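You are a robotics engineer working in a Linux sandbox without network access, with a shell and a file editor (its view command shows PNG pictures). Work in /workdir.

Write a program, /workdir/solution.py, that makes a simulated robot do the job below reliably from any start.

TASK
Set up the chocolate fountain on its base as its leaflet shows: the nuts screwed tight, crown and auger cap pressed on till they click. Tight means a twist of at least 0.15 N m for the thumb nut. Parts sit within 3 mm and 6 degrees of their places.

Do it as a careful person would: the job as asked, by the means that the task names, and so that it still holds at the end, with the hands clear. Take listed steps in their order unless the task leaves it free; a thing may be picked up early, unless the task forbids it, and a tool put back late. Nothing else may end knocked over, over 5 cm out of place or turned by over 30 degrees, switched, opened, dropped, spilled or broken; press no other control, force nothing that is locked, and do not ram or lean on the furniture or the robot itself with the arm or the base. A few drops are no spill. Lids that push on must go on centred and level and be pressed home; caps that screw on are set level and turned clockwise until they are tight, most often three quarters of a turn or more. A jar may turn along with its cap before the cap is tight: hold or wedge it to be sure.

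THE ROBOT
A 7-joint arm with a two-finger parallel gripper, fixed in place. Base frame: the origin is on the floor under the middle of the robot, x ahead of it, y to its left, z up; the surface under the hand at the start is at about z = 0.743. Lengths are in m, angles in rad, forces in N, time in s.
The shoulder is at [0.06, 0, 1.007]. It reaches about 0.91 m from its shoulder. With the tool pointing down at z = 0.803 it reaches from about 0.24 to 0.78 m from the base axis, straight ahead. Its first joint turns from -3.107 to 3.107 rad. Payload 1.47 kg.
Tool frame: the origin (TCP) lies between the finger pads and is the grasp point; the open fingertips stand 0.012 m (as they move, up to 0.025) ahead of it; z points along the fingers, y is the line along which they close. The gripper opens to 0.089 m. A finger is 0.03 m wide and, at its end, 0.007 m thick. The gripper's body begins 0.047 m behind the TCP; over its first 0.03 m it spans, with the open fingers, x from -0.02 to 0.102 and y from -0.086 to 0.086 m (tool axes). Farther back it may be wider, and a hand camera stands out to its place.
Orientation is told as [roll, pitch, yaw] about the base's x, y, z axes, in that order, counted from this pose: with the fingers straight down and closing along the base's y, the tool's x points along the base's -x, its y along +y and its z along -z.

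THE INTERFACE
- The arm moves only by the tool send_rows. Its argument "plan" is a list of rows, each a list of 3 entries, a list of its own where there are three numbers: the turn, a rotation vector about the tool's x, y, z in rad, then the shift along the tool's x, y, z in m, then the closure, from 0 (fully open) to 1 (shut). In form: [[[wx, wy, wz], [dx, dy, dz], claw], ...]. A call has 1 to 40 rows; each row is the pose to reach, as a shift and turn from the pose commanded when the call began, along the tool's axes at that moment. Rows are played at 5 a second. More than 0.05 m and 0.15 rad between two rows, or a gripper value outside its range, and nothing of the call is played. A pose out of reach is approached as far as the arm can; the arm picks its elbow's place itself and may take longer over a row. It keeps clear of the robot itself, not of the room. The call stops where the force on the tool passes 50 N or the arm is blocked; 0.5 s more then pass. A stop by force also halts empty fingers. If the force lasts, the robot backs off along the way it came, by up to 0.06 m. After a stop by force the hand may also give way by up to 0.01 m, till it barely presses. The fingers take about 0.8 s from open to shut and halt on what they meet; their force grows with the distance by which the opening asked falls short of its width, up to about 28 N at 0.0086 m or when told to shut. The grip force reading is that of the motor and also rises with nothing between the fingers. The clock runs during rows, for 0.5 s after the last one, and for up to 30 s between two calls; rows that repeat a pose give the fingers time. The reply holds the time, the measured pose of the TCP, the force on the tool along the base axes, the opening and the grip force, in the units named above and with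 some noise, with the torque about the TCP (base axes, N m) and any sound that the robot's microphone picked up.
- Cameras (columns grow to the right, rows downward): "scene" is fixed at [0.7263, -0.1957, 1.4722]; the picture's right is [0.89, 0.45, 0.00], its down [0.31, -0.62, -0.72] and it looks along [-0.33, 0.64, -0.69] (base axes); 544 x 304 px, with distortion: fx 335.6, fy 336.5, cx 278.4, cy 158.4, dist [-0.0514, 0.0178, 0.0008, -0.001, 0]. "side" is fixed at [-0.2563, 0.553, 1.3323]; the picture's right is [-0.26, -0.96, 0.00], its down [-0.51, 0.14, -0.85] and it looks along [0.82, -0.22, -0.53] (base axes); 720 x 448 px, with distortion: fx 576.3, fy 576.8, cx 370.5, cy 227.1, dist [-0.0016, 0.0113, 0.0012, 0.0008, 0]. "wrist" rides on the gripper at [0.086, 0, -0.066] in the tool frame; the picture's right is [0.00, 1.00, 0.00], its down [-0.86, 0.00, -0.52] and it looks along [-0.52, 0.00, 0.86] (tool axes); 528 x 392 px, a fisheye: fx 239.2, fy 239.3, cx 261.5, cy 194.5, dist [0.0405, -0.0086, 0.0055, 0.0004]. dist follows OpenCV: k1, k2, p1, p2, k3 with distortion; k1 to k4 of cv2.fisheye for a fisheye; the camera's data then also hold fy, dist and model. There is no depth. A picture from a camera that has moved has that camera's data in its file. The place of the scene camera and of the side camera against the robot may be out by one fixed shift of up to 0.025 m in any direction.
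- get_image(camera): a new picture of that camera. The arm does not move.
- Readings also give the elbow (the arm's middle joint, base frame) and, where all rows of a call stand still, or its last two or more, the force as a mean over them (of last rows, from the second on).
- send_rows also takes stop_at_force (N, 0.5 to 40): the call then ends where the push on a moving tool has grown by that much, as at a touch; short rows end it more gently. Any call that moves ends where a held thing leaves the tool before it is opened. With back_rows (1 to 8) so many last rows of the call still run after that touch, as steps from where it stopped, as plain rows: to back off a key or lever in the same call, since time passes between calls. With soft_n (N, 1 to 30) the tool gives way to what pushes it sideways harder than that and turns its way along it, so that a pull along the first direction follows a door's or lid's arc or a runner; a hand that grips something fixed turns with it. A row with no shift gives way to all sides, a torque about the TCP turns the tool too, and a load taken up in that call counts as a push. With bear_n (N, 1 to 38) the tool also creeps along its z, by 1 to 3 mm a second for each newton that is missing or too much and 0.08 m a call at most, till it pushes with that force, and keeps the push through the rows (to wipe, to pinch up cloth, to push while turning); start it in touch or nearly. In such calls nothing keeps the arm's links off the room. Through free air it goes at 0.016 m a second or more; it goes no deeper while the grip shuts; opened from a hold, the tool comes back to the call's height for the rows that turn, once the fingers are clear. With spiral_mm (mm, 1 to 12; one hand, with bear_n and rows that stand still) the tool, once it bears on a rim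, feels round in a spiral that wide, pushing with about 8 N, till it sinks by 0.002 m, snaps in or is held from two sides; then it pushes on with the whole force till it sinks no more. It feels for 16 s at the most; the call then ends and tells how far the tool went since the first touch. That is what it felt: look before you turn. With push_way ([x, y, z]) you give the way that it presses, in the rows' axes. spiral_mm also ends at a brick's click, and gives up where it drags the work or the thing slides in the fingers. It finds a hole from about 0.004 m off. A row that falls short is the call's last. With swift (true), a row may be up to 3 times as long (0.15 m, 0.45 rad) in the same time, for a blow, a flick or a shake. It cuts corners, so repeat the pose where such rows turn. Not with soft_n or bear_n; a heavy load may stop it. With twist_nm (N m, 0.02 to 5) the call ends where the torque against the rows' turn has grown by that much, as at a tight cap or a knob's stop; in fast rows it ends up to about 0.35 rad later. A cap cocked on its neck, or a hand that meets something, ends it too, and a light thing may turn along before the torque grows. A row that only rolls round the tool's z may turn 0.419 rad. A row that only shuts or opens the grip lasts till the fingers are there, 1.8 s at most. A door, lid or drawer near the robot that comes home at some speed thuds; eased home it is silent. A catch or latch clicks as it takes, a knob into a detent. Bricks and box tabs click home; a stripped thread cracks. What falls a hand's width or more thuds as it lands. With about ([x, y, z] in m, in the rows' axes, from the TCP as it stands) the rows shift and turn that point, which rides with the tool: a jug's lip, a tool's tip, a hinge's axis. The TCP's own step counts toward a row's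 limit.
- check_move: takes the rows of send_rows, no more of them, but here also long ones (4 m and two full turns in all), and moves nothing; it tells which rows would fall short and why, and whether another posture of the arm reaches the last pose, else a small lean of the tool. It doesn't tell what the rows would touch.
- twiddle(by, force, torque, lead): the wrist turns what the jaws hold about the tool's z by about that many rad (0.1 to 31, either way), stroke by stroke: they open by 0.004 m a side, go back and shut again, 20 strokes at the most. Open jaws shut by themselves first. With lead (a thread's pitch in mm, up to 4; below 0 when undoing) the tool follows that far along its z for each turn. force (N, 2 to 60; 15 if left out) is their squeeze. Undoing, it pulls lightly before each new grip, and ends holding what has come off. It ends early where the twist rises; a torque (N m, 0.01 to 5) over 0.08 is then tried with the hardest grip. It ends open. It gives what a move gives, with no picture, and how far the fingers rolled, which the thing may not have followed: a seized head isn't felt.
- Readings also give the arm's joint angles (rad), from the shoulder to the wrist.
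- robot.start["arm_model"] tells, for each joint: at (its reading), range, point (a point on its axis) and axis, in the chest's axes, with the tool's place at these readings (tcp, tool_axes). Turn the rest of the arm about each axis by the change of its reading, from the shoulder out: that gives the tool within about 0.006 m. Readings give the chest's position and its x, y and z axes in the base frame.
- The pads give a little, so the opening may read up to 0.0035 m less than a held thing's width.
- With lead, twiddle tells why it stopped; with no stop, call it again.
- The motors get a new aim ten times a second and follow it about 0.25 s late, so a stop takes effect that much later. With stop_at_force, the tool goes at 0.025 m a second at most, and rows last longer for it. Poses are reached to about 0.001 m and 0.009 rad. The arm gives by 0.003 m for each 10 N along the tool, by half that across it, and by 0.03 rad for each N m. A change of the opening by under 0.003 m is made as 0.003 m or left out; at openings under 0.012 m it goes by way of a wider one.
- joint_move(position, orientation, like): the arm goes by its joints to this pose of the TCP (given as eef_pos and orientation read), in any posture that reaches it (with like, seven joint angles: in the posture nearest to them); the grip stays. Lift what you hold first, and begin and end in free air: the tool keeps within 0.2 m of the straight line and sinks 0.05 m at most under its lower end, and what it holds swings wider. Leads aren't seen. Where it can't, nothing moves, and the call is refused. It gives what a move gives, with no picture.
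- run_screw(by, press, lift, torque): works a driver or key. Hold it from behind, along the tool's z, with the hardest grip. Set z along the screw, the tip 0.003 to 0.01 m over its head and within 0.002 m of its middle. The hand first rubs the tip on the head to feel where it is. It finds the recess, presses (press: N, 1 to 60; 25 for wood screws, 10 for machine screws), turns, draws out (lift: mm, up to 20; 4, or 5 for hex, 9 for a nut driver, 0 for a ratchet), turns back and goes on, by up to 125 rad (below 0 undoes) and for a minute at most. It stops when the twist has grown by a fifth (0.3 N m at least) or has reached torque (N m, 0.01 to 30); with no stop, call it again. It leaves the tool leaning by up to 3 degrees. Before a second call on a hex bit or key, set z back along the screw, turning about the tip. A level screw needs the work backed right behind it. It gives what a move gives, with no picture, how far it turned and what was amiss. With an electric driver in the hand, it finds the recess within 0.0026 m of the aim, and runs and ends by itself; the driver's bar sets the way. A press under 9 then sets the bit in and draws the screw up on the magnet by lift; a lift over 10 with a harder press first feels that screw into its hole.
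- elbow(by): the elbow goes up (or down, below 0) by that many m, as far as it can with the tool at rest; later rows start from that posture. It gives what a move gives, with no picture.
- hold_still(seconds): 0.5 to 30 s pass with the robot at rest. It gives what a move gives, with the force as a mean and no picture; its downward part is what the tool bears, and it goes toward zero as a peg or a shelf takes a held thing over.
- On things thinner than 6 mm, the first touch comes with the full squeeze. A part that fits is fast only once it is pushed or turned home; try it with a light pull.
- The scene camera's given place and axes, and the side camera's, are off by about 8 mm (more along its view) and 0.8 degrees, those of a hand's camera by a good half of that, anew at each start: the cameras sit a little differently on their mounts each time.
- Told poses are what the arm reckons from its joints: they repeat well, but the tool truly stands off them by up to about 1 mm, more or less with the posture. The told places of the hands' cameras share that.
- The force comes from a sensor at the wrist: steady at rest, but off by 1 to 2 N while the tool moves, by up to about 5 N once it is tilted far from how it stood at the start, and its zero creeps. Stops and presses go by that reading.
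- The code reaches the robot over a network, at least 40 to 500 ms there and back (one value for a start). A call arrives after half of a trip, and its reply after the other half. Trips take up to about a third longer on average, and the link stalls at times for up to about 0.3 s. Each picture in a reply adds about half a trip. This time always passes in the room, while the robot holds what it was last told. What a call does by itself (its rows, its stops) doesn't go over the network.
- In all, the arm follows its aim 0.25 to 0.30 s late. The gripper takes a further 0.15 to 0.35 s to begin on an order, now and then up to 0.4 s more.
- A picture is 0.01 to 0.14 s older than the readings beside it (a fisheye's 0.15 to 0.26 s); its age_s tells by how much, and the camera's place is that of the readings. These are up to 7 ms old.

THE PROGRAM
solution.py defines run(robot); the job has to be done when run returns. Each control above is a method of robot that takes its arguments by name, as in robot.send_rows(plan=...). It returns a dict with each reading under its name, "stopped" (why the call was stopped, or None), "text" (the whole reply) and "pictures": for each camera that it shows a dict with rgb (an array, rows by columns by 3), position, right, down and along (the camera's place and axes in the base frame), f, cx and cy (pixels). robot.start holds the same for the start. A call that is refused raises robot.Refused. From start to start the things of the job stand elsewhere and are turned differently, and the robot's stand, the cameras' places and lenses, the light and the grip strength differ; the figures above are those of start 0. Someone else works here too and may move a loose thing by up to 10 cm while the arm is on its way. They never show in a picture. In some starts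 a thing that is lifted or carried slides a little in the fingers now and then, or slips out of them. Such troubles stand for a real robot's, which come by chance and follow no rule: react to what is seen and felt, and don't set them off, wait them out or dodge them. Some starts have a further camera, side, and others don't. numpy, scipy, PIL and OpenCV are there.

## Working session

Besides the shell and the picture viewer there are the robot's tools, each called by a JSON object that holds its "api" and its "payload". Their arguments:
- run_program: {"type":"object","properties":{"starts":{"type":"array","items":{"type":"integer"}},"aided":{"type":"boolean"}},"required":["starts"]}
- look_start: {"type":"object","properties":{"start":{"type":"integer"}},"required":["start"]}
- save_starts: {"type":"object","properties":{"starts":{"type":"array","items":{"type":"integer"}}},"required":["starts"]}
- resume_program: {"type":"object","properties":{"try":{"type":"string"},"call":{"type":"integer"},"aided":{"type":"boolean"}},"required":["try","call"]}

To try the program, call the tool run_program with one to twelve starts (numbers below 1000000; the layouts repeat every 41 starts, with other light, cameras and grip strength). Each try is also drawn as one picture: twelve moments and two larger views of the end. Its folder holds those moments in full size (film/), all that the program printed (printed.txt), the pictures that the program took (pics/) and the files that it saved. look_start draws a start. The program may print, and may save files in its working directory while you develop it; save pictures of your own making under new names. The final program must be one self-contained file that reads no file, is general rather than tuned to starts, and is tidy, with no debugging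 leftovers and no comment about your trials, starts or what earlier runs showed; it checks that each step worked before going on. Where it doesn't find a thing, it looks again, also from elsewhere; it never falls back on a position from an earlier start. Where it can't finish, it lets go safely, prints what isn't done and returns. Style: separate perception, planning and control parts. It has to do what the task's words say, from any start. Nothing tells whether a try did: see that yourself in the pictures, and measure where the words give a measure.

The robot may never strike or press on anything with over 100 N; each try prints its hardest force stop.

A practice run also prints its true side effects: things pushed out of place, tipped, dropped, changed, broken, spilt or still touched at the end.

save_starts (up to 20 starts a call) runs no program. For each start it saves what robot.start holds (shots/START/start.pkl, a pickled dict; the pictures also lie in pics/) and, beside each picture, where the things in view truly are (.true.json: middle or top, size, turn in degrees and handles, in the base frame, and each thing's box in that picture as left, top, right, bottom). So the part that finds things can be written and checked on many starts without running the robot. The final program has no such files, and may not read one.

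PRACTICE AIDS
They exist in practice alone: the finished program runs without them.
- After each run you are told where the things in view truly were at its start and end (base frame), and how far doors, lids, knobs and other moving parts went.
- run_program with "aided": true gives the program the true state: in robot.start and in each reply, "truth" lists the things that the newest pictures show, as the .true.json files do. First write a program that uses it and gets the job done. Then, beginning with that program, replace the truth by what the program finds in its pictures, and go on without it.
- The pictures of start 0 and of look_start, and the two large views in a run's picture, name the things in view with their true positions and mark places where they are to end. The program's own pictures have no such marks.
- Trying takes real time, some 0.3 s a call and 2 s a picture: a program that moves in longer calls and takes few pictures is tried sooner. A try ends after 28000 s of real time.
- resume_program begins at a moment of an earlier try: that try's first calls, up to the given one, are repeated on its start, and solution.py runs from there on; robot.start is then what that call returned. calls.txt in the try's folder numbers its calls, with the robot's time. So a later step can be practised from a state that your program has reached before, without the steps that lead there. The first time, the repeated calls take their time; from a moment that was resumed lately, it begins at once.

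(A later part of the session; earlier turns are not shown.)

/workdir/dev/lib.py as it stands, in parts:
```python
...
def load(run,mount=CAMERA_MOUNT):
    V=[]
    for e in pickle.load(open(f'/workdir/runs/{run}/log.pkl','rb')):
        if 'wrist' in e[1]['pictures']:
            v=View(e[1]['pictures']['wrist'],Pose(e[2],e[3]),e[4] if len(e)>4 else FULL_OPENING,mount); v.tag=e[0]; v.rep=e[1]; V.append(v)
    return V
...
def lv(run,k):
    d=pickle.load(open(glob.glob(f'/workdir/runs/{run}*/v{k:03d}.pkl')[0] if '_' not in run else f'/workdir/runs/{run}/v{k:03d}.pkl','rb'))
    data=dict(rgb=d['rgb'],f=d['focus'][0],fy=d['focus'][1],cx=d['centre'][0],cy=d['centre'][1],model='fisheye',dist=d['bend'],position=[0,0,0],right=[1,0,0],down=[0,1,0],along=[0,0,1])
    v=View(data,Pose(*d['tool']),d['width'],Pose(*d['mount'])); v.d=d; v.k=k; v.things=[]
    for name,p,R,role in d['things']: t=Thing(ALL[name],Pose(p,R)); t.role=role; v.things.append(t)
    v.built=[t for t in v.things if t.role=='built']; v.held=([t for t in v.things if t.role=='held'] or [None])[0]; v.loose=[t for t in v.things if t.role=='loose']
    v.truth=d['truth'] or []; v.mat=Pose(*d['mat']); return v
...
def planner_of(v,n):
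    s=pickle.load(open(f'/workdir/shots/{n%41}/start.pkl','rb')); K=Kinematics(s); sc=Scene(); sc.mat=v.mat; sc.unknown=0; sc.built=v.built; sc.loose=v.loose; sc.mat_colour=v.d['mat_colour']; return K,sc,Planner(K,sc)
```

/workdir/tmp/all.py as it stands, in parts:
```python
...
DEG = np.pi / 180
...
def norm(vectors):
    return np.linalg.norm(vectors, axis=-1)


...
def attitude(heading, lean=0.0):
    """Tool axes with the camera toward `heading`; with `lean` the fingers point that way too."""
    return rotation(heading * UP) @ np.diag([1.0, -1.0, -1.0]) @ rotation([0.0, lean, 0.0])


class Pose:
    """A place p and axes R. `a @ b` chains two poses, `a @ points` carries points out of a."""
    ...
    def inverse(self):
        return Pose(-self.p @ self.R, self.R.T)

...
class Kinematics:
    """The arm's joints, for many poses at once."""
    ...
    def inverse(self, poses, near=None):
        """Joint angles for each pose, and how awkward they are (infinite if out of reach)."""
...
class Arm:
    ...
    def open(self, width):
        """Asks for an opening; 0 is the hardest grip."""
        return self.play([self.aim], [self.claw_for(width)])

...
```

```bash
cd /workdir; W=230 dev/L 040_start82 | head -40
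```

```text
 0 0.0 > fit_next
 0 0.0 > survey [auger cap]
 15 1676.8 = fit_fountain <base [554.1 433.9 815.2] t0.0 y41.9 s0.00> -> <base [553.7 433.8 815. ] t0.0 y41.9 s0.00> 0.5895
 15 1676.8 = fit_fountain <base [553.3 433.8 815.2] t0.0 y41.9 s0.00> -> <base [553.7 433.8 815. ] t0.0 y41.9 s0.00> 0.5899
 36 1723.8 = fit_fountain <base [553.7 433.8 815. ] t0.0 y41.9 s0.00> -> <base [553.8 434.1 814.9] t0.0 y41.9 s0.00> 0.5796
 36 1723.8 = fit_fountain <base [553.1 433.7 815. ] t0.0 y41.9 s0.00> -> <base [553.8 434.1 814.9] t0.0 y41.9 s0.00> 0.5794
 36 1723.8 < survey [<base [553.8 434.1 814.9] t0.0 y41.9 s0.00> <shaft seal [553.8 434.1 814.9] t0.0 s0.00> <auger [553.8 434.1 824.9] t0.0 y-51.5 s0.00> <tower [553.8 434.1 814.4] t0.0 y-78.1 s0.00> <thumb nut [507.2 449.3 8
 36 1723.8 > pick <auger cap [396.3 360.6 755. ] t84.5 s0.68> seat[553.8 434.1 972.2]
 40 1743.9 = refit <auger cap [396.3 360.6 755. ] t84.5 s0.68> -> <auger cap [396. 361.6 754.7] t85.7 s0.76> True
 40 1743.9 > come_down P[417.5 357.7 841.7]h-20/0 0.0385
 40 1743.9 < come_down cpu0
 43 1751.2 = refit <auger cap [396. 361.6 754.7] t85.7 s0.76> -> <auger cap [396.3 361.5 754.5] t85.4 s0.83> True
 46 1755.9 = refit <auger cap [396.3 361.5 754.5] t85.4 s0.83> -> <auger cap [396.3 361.5 754.5] t85.3 s0.69> True
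 48 1761.8 > close_on <<run_path>.Grip object at 0x7f2a6c7d14f0>
 49 1763.2 < close_on True cpu0
 52 1767.0 = fit_held <auger cap [396.6 364.7 793.8] t85.0 s0.69> -> <auger cap [393.7 365.7 792.7] t85.9 s0.44> 0.4414
 52 1767.0 > put_down
 54 1778.5 > untangle
 56 1783.6 REFUSED joint_move it found no way there; nothing moved
 57 1783.6 REFUSED joint_move it found no way there; nothing moved
 58 1783.6 REFUSED joint_move it found no way there; nothing moved
 58 1783.6 < untangle cpu0
 60 1788.8 > untangle
 62 1796.6 < untangle cpu0
 63 1800.5 TROUBLE travel the auger cap left the fingers
 63 1800.5 > recover
 66 1806.0 < recover cpu0
 66 1806.0 > fit_next
 66 1806.0 > survey [auger cap]
 81 1835.0 = fit_fountain <base [553.8 434.1 814.9] t0.0 y41.9 s0.00> -> <base [554.3 434. 814.7] t0.0 y41.9 s0.00> 0.5229
 81 1835.0 = fit_fountain <base [553.3 433.5 814.9] t0.0 y41.9 s0.00> -> <base [554.2 434. 814.9] t0.0 y41.9 s0.00> 0.5212
 96 1873.0 = fit_fountain <base [554.3 434. 814.7] t0.0 y41.9 s0.00> -> <base [554.7 434.2 814.7] t0.0 y41.9 s0.00> 0.5317
 96 1873.0 = fit_fountain <base [553.2 433.5 814.7] t0.0 y41.9 s0.00> -> <base [554.7 434.2 814.7] t0.0 y41.9 s0.00> 0.5311
 96 1873.0 < survey [<base [554.7 434.2 814.7] t0.0 y41.9 s0.00> <shaft seal [554.7 434.2 814.7] t0.0 s0.00> <auger [554.7 434.2 824.7] t0.0 y-51.5 s0.00> <tower [554.7 434.2 814.2] t0.0 y-78.1 s0.00> <thumb nut [508.1 449.4 8
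 96 1873.0 > fallen_onto seat[554.7 434.2 972. ]
 96 1873.0 < fallen_onto cpu0
 96 1873.0 TROUBLE fit_next the auger cap is not to be found
 96 1873.0 > recover
 99 1887.7 < recover cpu0
 99 1887.7 > fit_next
```

View /workdir/runs/040_start82/film.png

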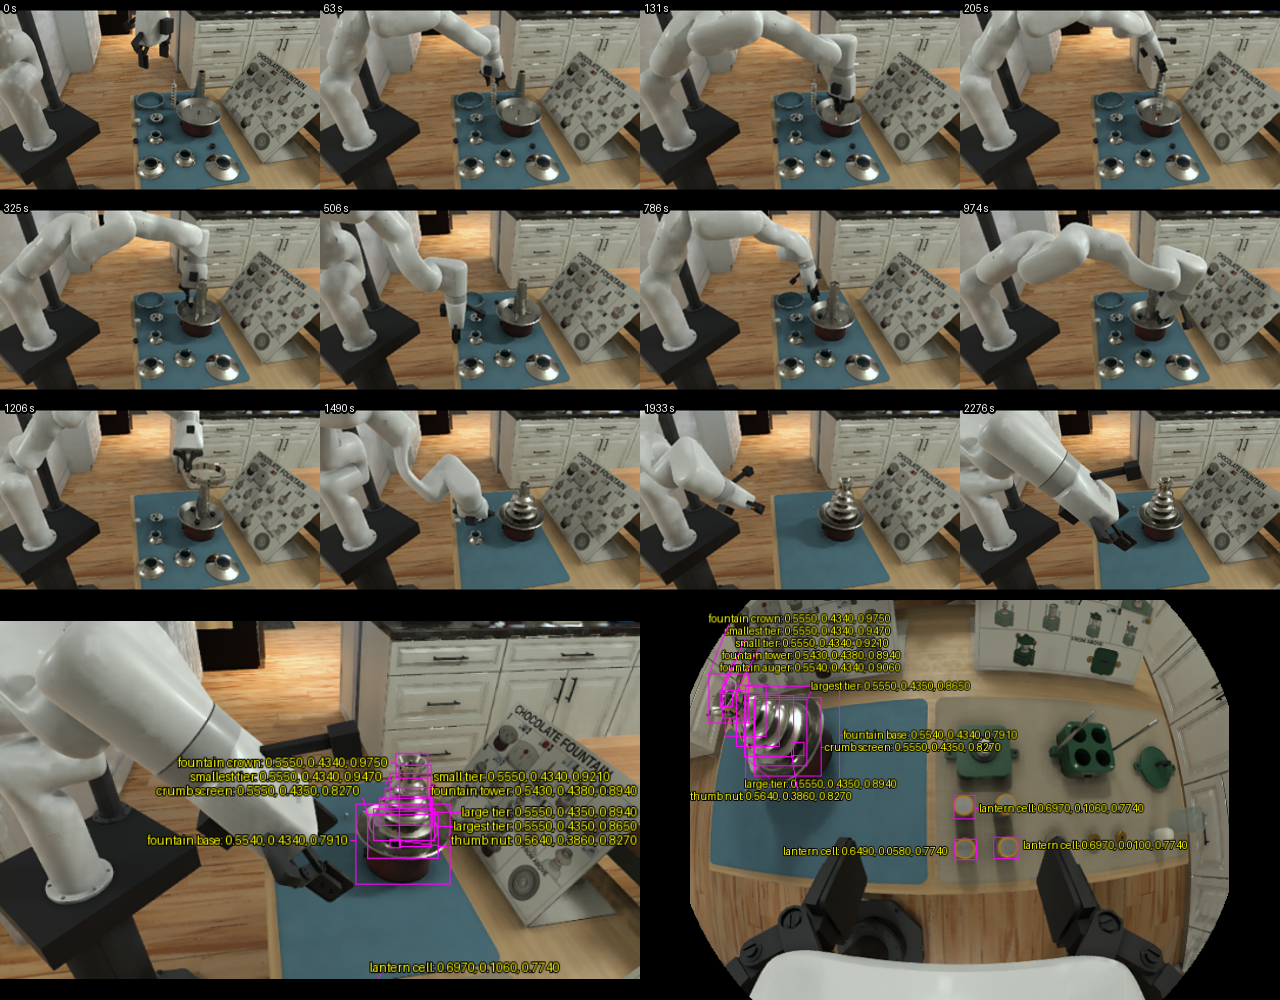

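```bash
cd /workdir && W=260 dev/L 040_start82 49 66 | head -50; cat dev/src/50_arm.py dev/src/41_kinematics.py
```

```text
 49 1763.2 . send 1 [417.3 357.2 772.2] F [ 0.1 -0.3 0.2] T0.00 h159.8 w 26.0 g 29 q [ 0.4 0.5 0.4 2.1 -0.3 0.6 1.3] e1.25
 49 1763.2 < close_on True cpu0
 50 1765.7 . send 7 [417.1 357.3 811.9] F [ 0.2 -0.4 -0.2] T-0.01 h159.8 w 26.0 g 28 q [ 0.4 0.4 0.4 2.1 -0.2 0.7 1.3] e1.26
 51 1767.0 . hold 0 [417. 357.2 811.5] F [ 0.2 -0.4 -0.1] T-0.01 h159.8 w 26.0 g 28 q [ 0.4 0.4 0.4 2.1 -0.2 0.7 1.3] e1.26
 52 1767.0 view 14
 52 1767.0 = fit_held <auger cap [396.6 364.7 793.8] t85.0 s0.69> -> <auger cap [393.7 365.7 792.7] t85.9 s0.44> 0.4414
 52 1767.0 < pick cpu2
 52 1767.0 > put_down
 52 1767.0 > travel P[240. 450. 798.1]h200/65
 53 1777.1 . send 40 [239.4 455.2 809.8] F [0.8 0.8 0.3] T0.00 h21.6 w 26.0 g 28 q [ 0.4 1.4 1. 1.1 -0.2 1.9 -2.2] e1.04
 54 1778.5 . send 2 [239.5 455.2 809.7] F [0.8 1.1 0.2] T0.03 h21.5 w 26.0 g 28 q [ 0.4 1.4 1. 1.1 -0.2 1.9 -2.2] e1.04
 54 1778.5 > untangle
 55 1783.6 . send 22 [ 243.2 454.1 1088.3] F [0.4 1.2 0.4] T0.05 h19.5 w 26.0 g 28 q [ 0.7 1.2 1.2 0.4 0. 2.5 -1.8] e1.10
 56 1783.6 REFUSED joint_move it found no way there; nothing moved
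 57 1783.6 REFUSED joint_move it found no way there; nothing moved
 58 1783.6 REFUSED joint_move it found no way there; nothing moved
 58 1783.6 < untangle cpu0
 59 1786.1 . elbo 0 [ 243.7 454.1 1088.5] F [0.8 1. 0.2] T0.02 h19.5 w 26.0 g 29 q [ 0.6 1.2 1.2 0.4 0. 2.4 -1.8] e1.10
 60 1788.8 . send 14 [246.8 480.6 910.9] F [0.2 1. 0.3] T0.03 h19.7 w 26.0 g 28 q [ 0.5 1.3 1.1 0.9 -0.1 2.1 -2. ] e1.06 stopped in row 9: the arm was blocked; the commanded pose is now the measured one
 60 1788.8 > untangle
 61 1791.9 . send 16 [ 246.9 478.8 1045.8] F [0.7 1. 0.1] T0.03 h19.6 w 26.0 g 28 q [ 0.6 1.3 1.2 0.5 0. 2.3 -1.8] e1.08
 62 1796.6 . join 0 [ 235.7 448.5 1239.6] F [-0.8 -0.8 -0.7] T-0.01 h-111.2 w 26.0 g 28 q [ 1.1 -0.2 0. 1.6 0. 1.3 -0. ] e1.30
 62 1796.6 < untangle cpu0
 63 1800.5 . send 28 [260.3 489.3 968. ] F [ 1. -0.3 -0.5] T-0.06 h-39.2 w 0.0 g 21 q [ 1. 0.5 0. 1.3 0.3 1.7 -1.5] e1.23 heard: thud stopped in row 16: the held thing left the tool; the commanded pose is now the measured on
 63 1800.5 TROUBLE travel the auger cap left the fingers
 63 1800.5 > recover
 64 1802.3 . hold 0 [260.5 489.2 968.1] F [0.2 0.4 0.3] T-0.02 h-39.2 w 0.0 g 20 q [ 1. 0.5 0. 1.3 0.3 1.7 -1.5] e1.23 heard: thud
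 65 1803.8 . send 1 [260.5 489.2 968.1] F [0.2 0.4 0.4] T-0.01 h-39.2 w 5.9 g 0 q [ 1. 0.5 0. 1.3 0.3 1.7 -1.5] e1.23
 66 1806.0 . send 6 [ 260. 488.6 1028.2] F [0.3 0.3 0.1] T-0.02 h-39.2 w 5.9 g 0 q [ 1. 0.5 0. 1.1 0.3 1.9 -1.5] e1.23
 66 1806.0 < recover cpu0
 66 1806.0 > fit_next
 66 1806.0 > survey [auger cap]
 66 1806.0 > travel P[266. 401.7 960.9]h99/27 0.0888
# ======================================================================================
# Control
# ======================================================================================


class Arm:
    """Moves the arm. Its `aim` is where the tool would stand if nothing pushed against it."""

    GIVE = 0.3 * MM  # how far to give way for each newton of sideways push

    def __init__(self, robot):
        self.robot = robot
        self.kinematics = Kinematics(robot.start)
        self.clicks = 0
        self.dropped = False
        self._read(robot.start)
        self.aim = self.pose
        self.claw = 0.0

    def _read(self, reply):
        axes = Rotation.from_euler("xyz", reply["orientation"]).as_matrix() @ np.diag([-1.0, 1.0, -1.0])
        self.pose = Pose(reply["eef_pos"], axes)
        self.force = np.array(reply["wrist_force"])
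        self.torque = np.array(reply["torque"])
        self.width = reply["gripper_width"]
        self.joints = np.array(reply["joint angles"])
        self.stopped = reply["stopped"]
        self.dropped |= "held thing" in (self.stopped or "")
        self.clicks += any(sound in reply["text"] for sound in ("snap", "click"))

    def _ask(self, control, **arguments):
        try:
            return control(**arguments)
        except self.robot.Refused as refusal:
            raise Trouble(f"the robot refused ({refusal})") from None

    @staticmethod
    def claw_for(width):
        return float(np.clip(1 - width / FULL_OPENING, 0, 1))

    def play(self, poses, claws=None, **options):
        """Goes through the poses; tells whether it got to their end."""
        claws = claws or [self.claw] * len(poses)
        for first in range(0, len(poses), 40):
            part = list(zip(poses, claws))[first:first + 40]
            steps = [(self.aim.inverse() @ pose, claw) for pose, claw in part]
            plan = [[rotation_vector(step.R).tolist(), step.p.tolist(), claw] for step, claw in steps]
            self._read(self._ask(self.robot.send_rows, plan=plan, **options))
            self.aim, self.claw = part[-1]
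            if self.stopped:
                self.aim = self.pose
                return False
        return True

    def move(self, goal, step=0.04, turn=0.12, rest=1, **options):
        return self.play(line(self.aim, goal, step, turn) + [goal] * rest, **options)

    def reach(self, goal, poses=None):
        """Goes to a pose in free air, and makes up for what the tool then stands off it.

        The joints move in tiny steps, so a small miss is mostly chance and is only partly believed.
        """
        for _ in range(4):
            if not self.play((poses or line(self.aim, goal, 0.02, 0.08)) + [goal] * 2):
                return False
            distance, angle = self.pose.gap(goal)
            close = distance < 1 * MM and angle < 0.45 * DEG
            self.aim, poses = self.aim.toward(self.pose, 0.25 if close else 0.6 if distance < 2 * MM else 1), None
            if close or distance > 0.012:
                break
        return distance < 3 * MM

    def swing(self, goal, joints):
        """Goes by the joints, through free air; tells whether that could be done."""
        angles = Rotation.from_matrix(goal.R @ np.diag([-1.0, 1.0, -1.0])).as_euler("xyz")
        try:
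            self._read(self.robot.joint_move(position=goal.p.tolist(), orientation=angles.tolist(),
                                             like=joints.tolist()))
        except self.robot.Refused:
            return False
        self.aim = self.pose
        return not self.stopped

    def raise_elbow(self):
        """Brings the elbow back up if it has drifted to one side."""
        if abs(np.sin(self.joints[1]) * np.sin(self.joints[2])) > 0.25:
            with contextlib.suppress(self.robot.Refused):
                self._read(self.robot.elbow(by=0.2))

    def advance(self, shift, force=4.0, step=3 * MM):
        """Goes straight on, but stops at a touch; tells whether it touched."""
        start, way = self.aim, unit(shift)
        if self.move(start.shifted(shift), step, rest=2, stop_at_force=force):
            return False
        self.aim = start.shifted((self.pose.p - start.p) @ way * way)
        return True

    def press(self, limit, done):
        """Touches what is under the fingertips and pushes it down, ever harder, until done().

        Tells whether it got that far before the push reached its limit.
        """
        unloaded = self.force
        if not self.advance(-0.024 * UP, step=2 * MM):
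            return False
        aims, finished = [self.aim], done()
        while not finished and self.force[2] - unloaded[2] < limit and len(aims) < 40:
            aims.append(self.aim.shifted(self.GIVE * level(self.force - unloaded) - 1.5 * MM * UP))
            stopped = not self.play([aims[-1]] * 2)
            finished = done()
            if stopped:
                aims = [self.aim]
                break
        self.play(aims[::-2] + line(aims[0], aims[0].shifted(8 * MM * UP), 4 * MM))
        return finished

    def give_way(self, unloaded):
        """Takes a lasting sideways push as a sign that the aim is off, so that the next move eases it."""
        self.aim = self.aim.shifted(-0.3 * self.GIVE * level(self.force - unloaded))

    def turn_to_stop(self, point, angle, twist):
        """Turns slowly about the vertical through a point; tells whether something stopped it."""
        poses = [self.aim.turned(part * UP, point) for part in np.linspace(0, angle, int(abs(angle) / (2.3 * DEG)) + 2)]
        return not self.play(poses[1:] + poses[-1:], twist_nm=twist)

    def twist_about(self, point):
        """The torque on the tool about the vertical through a point."""
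        return (self.torque + np.cross(self.pose.p - point, self.force))[2]

    def open(self, width):
        """Asks for an opening; 0 is the hardest grip."""
        return self.play([self.aim], [self.claw_for(width)])

    def rest(self, seconds=0.5):
        self._read(self._ask(self.robot.hold_still, seconds=seconds))

    def picture(self, camera="wrist"):
        return self._ask(self.robot.get_image, camera=camera)["pictures"][camera]


# ======================================================================================
# Planning
# ======================================================================================


class Kinematics:
    """The arm's joints, for many poses at once."""

    FREE = [0, 1, 3, 4, 5, 6]  # the third joint stays at zero, which keeps the elbow up

    def __init__(self, start):
        model = start["arm_model"]
        chest = Pose(start["chest position"], np.transpose(start["chest axes"]))
        self.at = np.array(model["at"])
        self.limits = np.array(model["range"])
        self.points = chest @ model["point"]
        self.axes = unit(np.array(model["axis"]) @ chest.R.T)
        self.tool = chest @ Pose(model["tcp"], np.transpose(model["tool_axes"]))
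        self.shoulder = self.points[0]

    def outward(self, point):
        """The heading from the shoulder to a point."""
        return heading_of(point - self.shoulder)

    def forward(self, joints):
        """Tool places, tool axes, joint axes and joint points for rows of joint angles."""
        R = np.tile(np.eye(3), (len(joints), 1, 1))
        shift = np.zeros((len(joints), 3))
        axes, points = [], []
        for i in range(7):
            axes.append(R @ self.axes[i])
            points.append(R @ self.points[i] + shift)
            turn = rotation(axes[i] * (joints[:, i:i + 1] - self.at[i]))
            R = turn @ R
            shift = np.einsum("nij,nj->ni", turn, shift - points[i]) + points[i]
        return R @ self.tool.p + shift, R @ self.tool.R, np.stack(axes, 1), np.stack(points, 1)

    def inverse(self, poses, near=None):
        """Joint angles for each pose, and how awkward they are (infinite if out of reach)."""
        places = np.array([pose.p for pose in poses])
        axes = np.array([pose.R for pose in poses])
        joints = self._seed(places, axes) if near is None else np.array(near, float)
        joints = np.broadcast_to(joints, (len(poses), 7)).copy()
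        for _ in range(30):
            p, R, joint_axes, joint_points = self.forward(joints)
            error = np.c_[places - p, 0.3 * rotation_vector(axes @ R.transpose(0, 2, 1))]
            if norm(error).max() < 1e-4:
                break
            jacobian = np.concatenate(
                [np.cross(joint_axes, p[:, None] - joint_points), 0.3 * joint_axes], 2)[:, self.FREE]
            step = np.linalg.solve(jacobian @ jacobian.transpose(0, 2, 1) + 1e-4 * np.eye(6),
                                   jacobian @ error[..., None])[..., 0]
            joints[:, self.FREE] += step / np.maximum(norm(step) / 0.5, 1)[:, None]
        if near is None:
            joints = wrap(joints)
        return joints, np.where(norm(error) < 5e-4, self._awkwardness(joints), np.inf)

    def plain(self, pose, joints):
        """The posture with the elbow up that stands in for the arm's true one at a pose."""
        seed = self._seed(pose.p[None], pose.R[None])
        seed[:, 3:] = joints[3:]
        near, cost = self.inverse([pose], seed)
        return (near if np.isfinite(cost[0]) else self.inverse([pose])[0])[0]

    def _seed(self, places, axes):
        joints = np.tile([0.0, 0.1, 0.0, 1.5, 0.0, 1.2, 0.0], (len(places), 1))
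        joints[:, 0] = self.outward(places - 0.2 * axes[:, :, 2])
        heading = heading_of(axes[:, :, 1]) + np.pi / 2
        joints[:, 6] = wrap(joints[:, 0] - heading)
        return joints

    def _awkwardness(self, joints):
        """Grows near a straight elbow, a straight wrist and the ends of the joints' ranges."""
        room = np.minimum(joints - self.limits[:, 0], self.limits[:, 1] - joints).min(1)
        elbow, wrist = joints[:, 3], joints[:, 5]
        cost = (np.clip((1.0 - elbow) / 0.3, 0, None) ** 2 + np.clip((0.6 - wrist) / 0.3, 0, None) ** 2
                + np.clip((0.4 - room) / 0.3, 0, None) ** 2 + 0.1 * joints[:, 4] ** 2)
        return np.where((room > 0.06) & (elbow > 0.68) & (wrist > 0.25), cost, np.inf)
```

```bash
cd /workdir && cat > tmp/j2.py <<'EOF'
import re,glob,numpy as np
rows=[]
for f in sorted(glob.glob('runs/03[0-9]_start*/log.txt')+glob.glob('runs/04*_start*/log.txt')):
    L=open(f).read().split('\n'); goal=None; n=0
    for i,l in enumerate(L):
        m=re.search(r'> travel P\[([^\]]*)\]h(-?\d+)/(\d+)',l)
        if m: goal=(np.array(m[1].split(),float),int(m[2]),int(m[3])); last=None; unt=0
        m=re.search(r'\. send \d+ +\[([^\]]*)\].* q \[([^\]]*)\]',l)
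        if m and goal and not unt: last=(np.array(m[1].split(),float),np.array(m[2].split(),float))
        if '> untangle' in l and goal and last is not None and not unt:
            unt=1; print('MISS',f[5:-8],goal,np.round(np.linalg.norm(last[0]-goal[0]),1),last[1],L[i-1][-60:] if 'stopped' in L[i-1] else '')
        if '< travel' in l and goal:
            if last is not None and not unt: rows.append(last[1])
            goal=None
rows=np.array(rows); print(len(rows)); print(np.percentile(rows[:,1],[50,90,99,99.9,100]))
for t in (1.0,1.1,1.2,1.3): s=rows[rows[:,1]>=t]; print(t,len(s),np.abs(s[:,2]).mean() if len(s) else 0)
EOF
python3 tmp/j2.py | cut -c1-220 | tail -50
```

```text
MISS 030_start29 (array([312.3, 322.2, 960.9]), 70, 27) 228.7 [-2.1 -1.8  0.4  2.   1.5  2.7  3.1] 
MISS 031_start31 (array([226.6, 358.7, 960.9]), 84, 27) 297.7 [ 2.8 -2.  -0.3  2.2 -1.4  2.7 -3.1] 
MISS 031_start32 (array([279.5, 341.5, 960.9]), 39, 27) 332.6 [ 2.6 -1.9 -0.5  2.1 -1.6  2.7 -3.1] 
MISS 031_start34 (array([274.8, 284.8, 960.9]), 34, 27) 206.4 [ 2.8 -1.9 -0.4  2.3 -1.4  2.7 -3.1] 
MISS 031_start35 (array([346. ,  15.5, 960.9]), 61, 27) 70.4 [-2.3 -1.8  0.6  2.3  1.2  2.7  3.1] 
MISS 033_start72 (array([189.3, 372.7, 960.9]), 52, 27) 321.4 [ 2.8 -1.9 -0.4  2.2 -1.4  2.7 -3.1] 
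MISS 034_start75 (array([ 568.4,  172.4, 1013.4]), 75, 41) 49.3 [-0.4  1.6  2.2  1.6  1.7 -1.7 -3.1] 
MISS 034_start75 (array([ 509.4,  256.6, 1033.6]), 30, 32) 59.5 [-0.5  1.   1.8  1.9  1.7 -1.2 -2.1] 
MISS 035_start203 (array([ 78.6, 268.2, 932.5]), 19, 41) 46.3 [ 2.8 -0.7 -0.7  2.7 -1.1  1.5  2.2] 
MISS 035_start218 (array([102. , 256.5, 932.5]), 13, 41) 21.8 [ 2.2 -0.7 -0.2  2.8 -0.9  1.3  2.1] 
MISS 039_start82 (array([243.4, 451.3, 794. ]), 200, 65) 3.4 [ 0.5  1.3  0.8  1.1 -0.   1.9 -2.3] 
MISS 039_start87 (array([201.3, 335. , 960.9]), 48, 27) 299.5 [ 2.8 -1.9 -0.4  2.2 -1.4  2.7 -3.1] 
MISS 039_start90 (array([319.3, 101.1, 960.9]), -37, 27) 66.6 [ 2.5 -1.8 -0.6  2.4 -1.1  2.7 -3.1] 
MISS 040_start82 (array([240. , 450. , 798.1]), 200, 65) 12.7 [ 0.4  1.4  1.   1.1 -0.2  1.9 -2.2] 
4721
[0.2   0.8   1.1   1.228 1.7  ]
1.0 178 0.4393258426966292
1.1 82 0.5280487804878048
1.2 37 0.6216216216216216
1.3 5 1.34
```

```bash
cd /workdir && for r in 031_start31 039_start87 039_start90 031_start35; do echo == $r; grep -n -B7 -A5 '> untangle' runs/$r/log.txt | head -16 | sed 's/  */ /g' | cut -c1-190; done
```

```text
== 031_start31
1- 0 0.0 > fit_next
2- 0 0.0 > survey [shaft seal auger tower thumb nut thumb nut thumb nut crumb screen largest tier large tier small tier smallest tier crown auger cap]
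3- 0 0.0 > travel P[226.6 358.7 960.9]h84/27 0.0888
4- 1 2.1 . elbo 0 [ 401. -22.8 1044.1] F [ 0. 0.4 -0.1] T0.00 h0.0 w 88.9 g 0 q [ 0.5 -0.5 -0.4 2.3 -0.2 1.4 -3. ] e1.29
5- 2 6.8 . send 40 [ 402.1 121.3 1029.6] F [-0.1 0.3 0.1] T-0.01 h86.0 w 88.9 g 0 q [ 2.8 -2. -0.3 2.2 -1.4 2.7 -3.1] e0.93
6- 3 8.6 . send 4 [ 401.5 126. 1023.4] F [-0.3 0.2 0.1] T-0.01 h86.0 w 88.9 g 0 q [ 2.8 -2. -0.3 2.2 -1.4 2.7 -3.1] e0.92
7: 3 8.6 > untangle
8- 4 11.1 . send 8 [ 401.4 126.4 1122.8] F [-0.1 0.2 0.1] T0.00 h86.0 w 88.9 g 0 q [ 2.7 -1.6 -0.4 1.9 -1.3 2.6 -3.1] e1.03
9- 5 15.6 . join 0 [ 512.3 167.1 1239.7] F [-0.6 0. 0.2] T-0.03 h-159.7 w 88.9 g 0 q [ 0.4 -0.2 -0. 1.6 -0. 1.3 0. ] e1.31
10- 5 15.6 < untangle cpu0
11- 6 19.8 . send 17 [226.2 359. 961.2] F [-0.2 0.2 -0.2] T-0.01 h-96.5 w 88.9 g 0 q [ 0.9 -0.5 0.2 2.7 0.5 0.6 -0.7] e1.29
12- 6 19.8 < travel cpu0
== 039_start87
1- 0 0.0 > fit_next
2- 0 0.0 > survey [shaft seal auger tower thumb nut thumb nut thumb nut crumb screen largest tier large tier small tier smallest tier crown auger cap]
3- 0 0.0 > travel P[201.3 335. 960.9]h48/27 0.0888
4- 1 1.8 . elbo 0 [ 388.3 -51.8 1078.3] F [-0.2 0.1 0.2] T-0.01 h0.0 w 88.9 g 0 q [ 0.6 -0.6 -0.5 2.2 -0.3 1.5 -3. ] e1.28
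5- 2 5.6 . send 39 [ 388.9 118.4 1047.9] F [-0.2 -0.5 0.4] T0.02 h88.9 w 88.9 g 0 q [ 2.8 -1.9 -0.4 2.2 -1.4 2.7 -3.1] e0.97
6: 2 5.6 > untangle
7- 3 7.6 . send 7 [ 388.7 118.3 1123.1] F [-0.2 -0.2 0.3] T-0.01 h88.8 w 88.9 g 0 q [ 2.8 -1.6 -0.4 2. -1.3 2.7 -3.1] e1.04
8- 4 11.8 . join 0 [ 513.9 163.1 1239.5] F [ 0.2 -0.3 0.3] T0.02 h-160.3 w 88.9 g 0 q [ 0.3 -0.2 -0. 1.6 -0. 1.4 0. ] e1.30
9- 4 11.8 < untangle cpu0
10- 5 16.1 . send 18 [201.9 334.2 960.1] F [ 0.1 -0.2 0.1] T0.01 h-131.5 w 88.9 g 0 q [ 0.8 -0.7 0.4 2.8 0.2 0.6 0.2] e1.26
11- 6 17.2 . send 3 [200.9 335.3 960.3] F [ 0.2 -0.3 0.3] T0.01 h-131.4 w 88.9 g 0 q [ 0.8 -0.7 0.4 2.8 0.2 0.6 0.2] e1.26
== 039_start90
1- 0 0.0 > fit_next
2- 0 0.0 > survey [shaft seal auger tower thumb nut thumb nut thumb nut crumb screen largest tier large tier small tier smallest tier crown auger cap]
3- 0 0.0 > travel P[319.3 101.1 960.9]h-37/27 0.0888
4- 1 2.0 . elbo 0 [ 359.4 -28.7 1086.4] F [-0.1 0.3 0.1] T0.00 h0.1 w 88.8 g 0 q [ 0.4 -0.6 -0.3 2.2 -0.2 1.5 -3. ] e1.27
5- 2 6.0 . send 26 [ 336. 59.5 1010.2] F [0.5 0.8 0.4] T-0.03 h96.2 w 88.8 g 0 q [ 2.5 -1.8 -0.6 2.4 -1.1 2.7 -3.1] e0.98
6: 2 6.0 > untangle
7- 3 7.8 . send 9 [ 336. 59. 1081.4] F [ 0.1 0.5 -0.1] T-0.02 h96.1 w 88.8 g 0 q [ 2.6 -1.6 -0.5 2.2 -1. 2.7 -3.1] e1.05
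8- 4 12.1 . join 0 [ 531.5 101.1 1240.1] F [-0.1 0.4 0.4] T-0.03 h-168.0 w 88.8 g 0 q [ 0.2 -0.2 -0. 1.6 -0. 1.4 0. ] e1.30
9- 4 12.1 < untangle cpu0
10- 5 15.7 . send 15 [320.3 101.4 959.6] F [0.1 1. 0.2] T-0.06 h142.9 w 88.8 g 0 q [ 0.2 -0.9 0.5 2.8 -0.1 1. 1.2] e1.22
11- 6 16.9 . send 3 [318.9 101. 960.7] F [ 0.4 0.8 -0.2] T-0.05 h143.1 w 88.8 g 0 q [ 0.2 -0.9 0.5 2.8 -0.1 1. 1.2] e1.22
== 031_start35
1- 0 0.0 > fit_next
2- 0 0.0 > survey [shaft seal auger tower thumb nut thumb nut thumb nut crumb screen largest tier large tier small tier smallest tier crown auger cap]
3- 0 0.0 > travel P[346. 15.5 960.9]h61/27 0.0888
4- 1 2.2 . elbo 0 [ 436.5 -0.1 1101.1] F [0.1 0.4 0.2] T0.00 h0.0 w 88.8 g 0 q [-0.5 -0.4 0.4 2. 0.2 1.5 3. ] e1.30
5- 2 6.1 . send 23 [ 372. 11.6 1026.2] F [-0.3 0.2 0.3] T-0.01 h-74.0 w 88.8 g 0 q [-2.3 -1.8 0.6 2.3 1.2 2.7 3.1] e0.99
6: 2 6.1 > untangle
7- 3 7.6 . send 8 [ 371.9 11.9 1055.5] F [-0.2 -0.1 0.2] T-0.01 h-73.9 w 88.8 g 0 q [-2.3 -1.7 0.6 2.2 1.1 2.7 3.1] e1.02
8- 4 12.1 . join 0 [ 541.2 18.4 1240.3] F [0.5 0.1 0.5] T0.00 h-177.7 w 88.8 g 0 q [ 0. -0.2 0. 1.6 0. 1.3 -0. ] e1.30
9- 4 12.1 < untangle cpu0
10- 5 16.1 . send 15 [344.5 16.3 961.6] F [0.3 0. 0.6] T0.03 h-119.2 w 88.8 g 0 q [ 0.2 -0.9 -0.4 2.8 0.2 1. -1.3] e1.23
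11- 6 17.6 . send 3 [345.7 15.7 961.6] F [0.3 0. 0.5] T0.04 h-119.2 w 88.8 g 0 q [ 0.2 -0.9 -0.4 2.8 0.2 1. -1.3] e1.23
```

```bash
cd /workdir && cat dev/lib.py | head -60; cat dev/src/10_geometry.py | grep -n "^def \|^class \|    def " | head -40
```

```text
import pickle,glob,time,json,sys,os
_src=''.join(open(f).read() for f in sorted(glob.glob('/workdir/dev/src/*.py')))
open('/workdir/tmp/all.py','w').write(_src)
exec(compile(_src,'/workdir/tmp/all.py','exec'))
np.set_printoptions(suppress=True,linewidth=220,precision=2)
SHAPES={'fountain base':BASE,'shaft seal':SEAL,'fountain auger':AUGER,'fountain tower':TOWER,'crumb screen':SCREEN,'thumb nut':NUT,'fountain crown':CROWN,'auger cap':CAP,**{t.name:t for t in TIERS}}
def true_thing(t):
    s=SHAPES.get(t['name'])
    if s is None: return None
    c=np.array(t['centre']); y=t['yaw']*DEG; z=t['foot_top_z'][0] if t['tilt']<2 else c[2]-s.top/2
    if s is BASE: z+=0.072
    if s in(BASE,TOWER): y+=np.pi/2
    if s is TOWER: c=c-0.0113*direction(y)
    th=Thing(s,upright([c[0],c[1],z],y)); th.tilt=t['tilt']; return th
def start_truth(n):
    T={}
    for f in glob.glob(f'/workdir/shots/{n}/pics/*.true.json'):
        for t in json.load(open(f))['things']: T[(t['name'],tuple(t['centre']))]=t
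    return [x for x in map(true_thing,T.values()) if x]
def load(run,mount=CAMERA_MOUNT):
    V=[]
    for e in pickle.load(open(f'/workdir/runs/{run}/log.pkl','rb')):
        if 'wrist' in e[1]['pictures']:
            v=View(e[1]['pictures']['wrist'],Pose(e[2],e[3]),e[4] if len(e)>4 else FULL_OPENING,mount); v.tag=e[0]; v.rep=e[1]; V.append(v)
    return V
def mount_of(x): return nudged(CAMERA_MOUNT,np.array(x)*1e-3)
def mount_x(m): d=CAMERA_MOUNT.inverse()@m; return np.r_[d.p,rotation_vector(d.R)]*1e3
def overlay(v,things,others=(),scale=4,half=None,size=None,plain=False,text=''):
    P=np.concatenate([t.edges(v.camera.p)[0] for t in things]); seen=v.sees(P,list(things)+list(others)); uv=v.pixels(P)
    lo,hi=uv.min(0),uv.max(0); c=(lo+hi)/2; half=half or (hi-lo).max()/2+6
    if size: scale=size/(2*half)
    n=int(round(2*half*scale)); M=np.array([[scale,0,-(c[0]-half)*scale],[0,scale,-(c[1]-half)*scale]])
    im=cv2.warpAffine(v.rgb[...,::-1],M,(n,n),flags=cv2.INTER_CUBIC)
    if not plain:
        for u in uv[seen]: cv2.circle(im,tuple(int(a) for a in (M@[*u,1])*16),13,(0,255,0),-1,cv2.LINE_AA,4)
    cv2.putText(im,text,(3,14),0,.45,(0,255,255)); return im
def sheet(ims,cols,name='a'):
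    ims=list(ims); ims+=[ims[0]*0]*(-len(ims)%cols)
    cv2.imwrite(f'/workdir/tmp/{name}.png',np.vstack([np.hstack(ims[i:i+cols]) for i in range(0,len(ims),cols)]))
ALL={s.name:s for s in [BASE,SEAL,AUGER,TOWER,NUT,SCREEN,CROWN,CAP]+TIERS}
def lv(run,k):
    d=pickle.load(open(glob.glob(f'/workdir/runs/{run}*/v{k:03d}.pkl')[0] if '_' not in run else f'/workdir/runs/{run}/v{k:03d}.pkl','rb'))
    data=dict(rgb=d['rgb'],f=d['focus'][0],fy=d['focus'][1],cx=d['centre'][0],cy=d['centre'][1],model='fisheye',dist=d['bend'],position=[0,0,0],right=[1,0,0],down=[0,1,0],along=[0,0,1])
    v=View(data,Pose(*d['tool']),d['width'],Pose(*d['mount'])); v.d=d; v.k=k; v.things=[]
    for name,p,R,role in d['things']: t=Thing(ALL[name],Pose(p,R)); t.role=role; v.things.append(t)
    v.built=[t for t in v.things if t.role=='built']; v.held=([t for t in v.things if t.role=='held'] or [None])[0]; v.loose=[t for t in v.things if t.role=='loose']
    v.truth=d['truth'] or []; v.mat=Pose(*d['mat']); return v
def nviews(run): return len(glob.glob(f'/workdir/runs/{run}/v*.pkl'))
def full(v,things=None,scale=1.0,plain=False):
    things=v.things if things is None else things
    im=cv2.resize(v.rgb[...,::-1],None,fx=scale,fy=scale,interpolation=cv2.INTER_CUBIC)
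    if things and not plain:
        P=np.concatenate([t.edges(v.camera.p)[0] for t in things]); uv=v.pixels(P[v.sees(P,v.things)])
        for u in uv: cv2.circle(im,tuple(int(a) for a in ((u+.5)*scale-.5)*16),10,(0,255,0),-1,cv2.LINE_AA,4)
    cv2.putText(im,f"v{v.k} c{v.d['call']}",(3,14),0,.45,(0,255,255)); return im
def planner_of(v,n):
    s=pickle.load(open(f'/workdir/shots/{n%41}/start.pkl','rb')); K=Kinematics(s); sc=Scene(); sc.mat=v.mat; sc.unknown=0; sc.built=v.built; sc.loose=v.loose; sc.mat_colour=v.d['mat_colour']; return K,sc,Planner(K,sc)
11:class Trouble(Exception):
15:def rotation(vector):
19:def rotation_vector(matrix):
23:def direction(heading):
29:def heading_of(vector):
33:def wrap(angle, period=2 * np.pi):
37:def norm(vectors):
41:def unit(vectors):
45:def level(vector):
49:def attitude(heading, lean=0.0):
54:class Pose:
57:    def __init__(self, p=(0.0, 0.0, 0.0), R=np.eye(3)):
62:    def __matmul__(self, other):
67:    def inverse(self):
70:    def shifted(self, shift):
73:    def turned(self, vector, centre):
78:    def toward(self, goal, share):
82:    def gap(self, other):
87:    def axis(self):
91:    def tilt(self):
95:    def yaw(self):
99:def upright(p, yaw=0.0):
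103:def spun(pose, yaws):
108:def line(start, goal, step=0.04, turn=0.12):
```

```bash
cd /workdir && cat > tmp/j2b.py <<'EOF'
exec(open('dev/lib.py').read())
import re
v=lv('040_start82',14); K,sc,P=planner_of(v,82)
print(K.limits, K.shoulder)
for h in range(0,360,30):
    T=Pose([.24,.45,.798],attitude(h*DEG,65*DEG)); j,c=K.inverse([T]); print(h,j[0],c)
# plain j2 of all goals
res=[]
for f in sorted(glob.glob('runs/03[19]_start*/log.txt')):
    n=int(f.split('start')[1].split('/')[0]); K=Kinematics(pickle.load(open(f'shots/{n%41}/start.pkl','rb')))
    L=open(f).read().split('\n'); goal=None
    for l in L:
        m=re.search(r'> travel P\[([^\]]*)\]h(-?\d+)/(\d+)',l)
        if m: goal=(np.array(m[1].split(),float),int(m[2]),int(m[3])); last=None
        m=re.search(r'\. send \d+ +\[([^\]]*)\].* q \[([^\]]*)\]',l)
        if m: last=np.array(m[2].split(),float)
        if '< travel' in l and goal and last is not None and last[1]>=1.15:
            o=[]
            for s in (1,-1):
                j,c=K.inverse([Pose(goal[0]/1e3,attitude(goal[1]*DEG,s*goal[2]*DEG))]); o.append((round(j[0,1],2),round(c[0],1)))
            print(n,goal,last,o)
EOF
python3 tmp/j2b.py | cut -c1-200 | head -50
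```

```text
[[-3.05  3.05]
 [-2.02  2.06]
 [-3.05  3.05]
 [-0.05  3.16]
 [-3.05  3.05]
 [-1.66  3.11]
 [-3.05  3.05]] [ 0.06 -0.    1.01]
0 [ 1.61  0.52  0.    2.16 -1.33  1.2   2.64] [0.18]
30 [ 1.5   0.34  0.    2.47 -2.    0.97  2.81] [0.66]
60 [ 1.33  0.75  0.    2.63  0.26 -1.36  0.07] [inf]
90 [ 1.    0.28  0.    2.56  2.46  0.89 -2.94] [1.49]
120 [ 0.82  0.41  0.    2.35  1.67  1.06 -2.72] [0.33]
150 [ 0.77  0.63  0.    1.97  1.11  1.34 -2.6 ] [0.12]
180 [ 0.83  0.89  0.    1.47  0.74  1.7  -2.59] [0.05]
210 [ 0.96  1.24  0.    0.8   0.47  2.14 -2.68] [0.46]
240 [ 1.14  1.36  0.    0.56  0.11  2.35 -3.03] [inf]
270 [ 1.33  1.35  0.    0.59 -0.28  2.3   2.85] [inf]
300 [ 1.49  1.06  0.    1.15 -0.58  1.93  2.63] [0.03]
330 [ 1.59  0.77  0.    1.71 -0.89  1.53  2.58] [0.08]Traceback (most recent call last):
  File "/workdir/tmp/j2b.py", line 10, in <module>
    n=int(f.split('start')[1].split('/')[0]); K=Kinematics(pickle.load(open(f'shots/{n%41}/start.pkl','rb')))
                                                                       ~~~~^^^^^^^^^^^^^^^^^^^^^^^^^^^^^^^^
FileNotFoundError: [Errno 2] No such file or directory: 'shots/30/start.pkl'
```

```bash
cd /workdir && cat dev/tail_chaos.py; for n in 200 203 206 209 212 215 218 221; do echo "== $n"; grep -E 'CHAOS|DONE' runs/035_start$n/log.txt | sed 's/  */ /g' | cut -c1-110 | grep -E 'CHAOS' | head -6; grep -E 'DONE' runs/035_start$n/log.txt | tail -1 | sed 's/  */ /g'| cut -c1-60; grep TROUBLE runs/035_start$n/log.txt | tail -1| sed 's/  */ /g'; done
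```

```text
# ---- practice only: lets chosen parts fall in mid-carry, to exercise the recovery
_C={'rng':None,'done':set(),'picked':None}
_travel=Worker.travel; _pick=Worker.pick; _fit_next=Job.fit_next
def _pick2(s,thing,seat):
    _pick(s,thing,seat); _C['picked']=thing
def _travel2(s,goal,width=None):
    if _C['rng'] is None: _C['rng']=np.random.default_rng(int(s.arm.robot.start['pictures']['wrist']['rgb'].sum())+CHAOS_SEED)
    key=(s.held.shape.name,len(s.left)) if s.held else None
    if s.held and s.held is _C['picked'] and key not in _C['done'] and s.held.shape is s.left[0]:
        _C['done'].add(key)
        if _C['rng'].random()<CHAOS.get(key[0],0):
            arm=s.arm; s.held.pose=s.held_pose()
            poses=s.planner.route(arm.aim,arm.joints,goal,arm.width,s.held)
            k=min(int(_C['rng'].uniform(0.3,1.05)*min(len(poses)-3,16)),len(poses)-3); claw=arm.claw
            arm.play(poses[:k+3],[claw]*k+[arm.claw_for(arm.width+0.012)]*3); arm.rest(1.5)
            _log('CHAOS',key,k,'of',len(poses)); print('chaos',key[0],k,len(poses))
            arm.play([arm.aim],[claw]); arm.dropped=True; s.check_load()
    return _travel(s,goal,width)
def _fit_next2(s):
    if 13-len(s.left)>=CHAOS_STOP or s.setbacks>CHAOS_SETBACKS: print('chaos stop at',13-len(s.left)); s.left=[]; return
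    _fit_next(s)
Worker.pick=_pick2; Worker.travel=_travel2; Job.fit_next=_fit_next2
== 200
 589 1434.1 CHAOS ('largest tier', 6) 4 of 14
 653 1581.2 CHAOS ('large tier', 5) 10 of 17
 795 1906.7 CHAOS ('smallest tier', 3) 10 of 13
 780 1876.0 < fit_next DONE 10 cpu2
1110 2680.5 TROUBLE fit_next the smallest tier is not to be found
== 203
 38 85.0 CHAOS ('shaft seal', 13) 4 of 11
 182 342.4 CHAOS ('thumb nut', 10) 4 of 42
 392 881.6 CHAOS ('thumb nut', 8) 15 of 23
 711 1580.2 CHAOS ('large tier', 5) 4 of 16
 802 1748.5 CHAOS ('smallest tier', 3) 6 of 13
 891 1908.4 CHAOS ('crown', 2) 6 of 13
 876 1879.2 < fit_next DONE 11 cpu2
1133 2417.9 TROUBLE fit_next the crown is not to be found
== 206
 39 90.1 CHAOS ('shaft seal', 13) 9 of 17
 443 981.6 CHAOS ('thumb nut', 8) 10 of 49
 790 1755.3 CHAOS ('small tier', 4) 4 of 14
 933 2001.9 CHAOS ('auger cap', 1) 4 of 15
 919 1972.7 < fit_next DONE 12 cpu3
1335 2611.6 TROUBLE lower_to the auger cap does not go down
== 209
 37 90.0 CHAOS ('shaft seal', 13) 6 of 11
 222 520.3 TROUBLE pick the fingers met something on their way to the shaft seal
== 212
 63 177.7 CHAOS ('shaft seal', 13) 5 of 11
 868 2135.3 TROUBLE fit_next the shaft seal cannot be gripped as it has to be
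== 215
 234 505.3 CHAOS ('thumb nut', 9) 15 of 47
 380 887.0 < fit_next DONE 5 cpu45
 678 1699.2 TROUBLE fit_next the thumb nut is not to be found
== 218
 475 1110.4 CHAOS ('large tier', 5) 12 of 16
 678 1578.2 CHAOS ('smallest tier', 3) 8 of 12
 663 1549.9 < fit_next DONE 10 cpu11
 862 1972.3 TROUBLE pick the fingers did not close well on the smallest tier
== 221
 37 85.3 CHAOS ('shaft seal', 13) 3 of 11
 288 579.9 CHAOS ('thumb nut', 10) 6 of 12
 424 936.6 CHAOS ('thumb nut', 9) 10 of 27
 409 908.8 < fit_next DONE 4 cpu50
 746 1736.6 TROUBLE fit_next the thumb nut is not to be found
```

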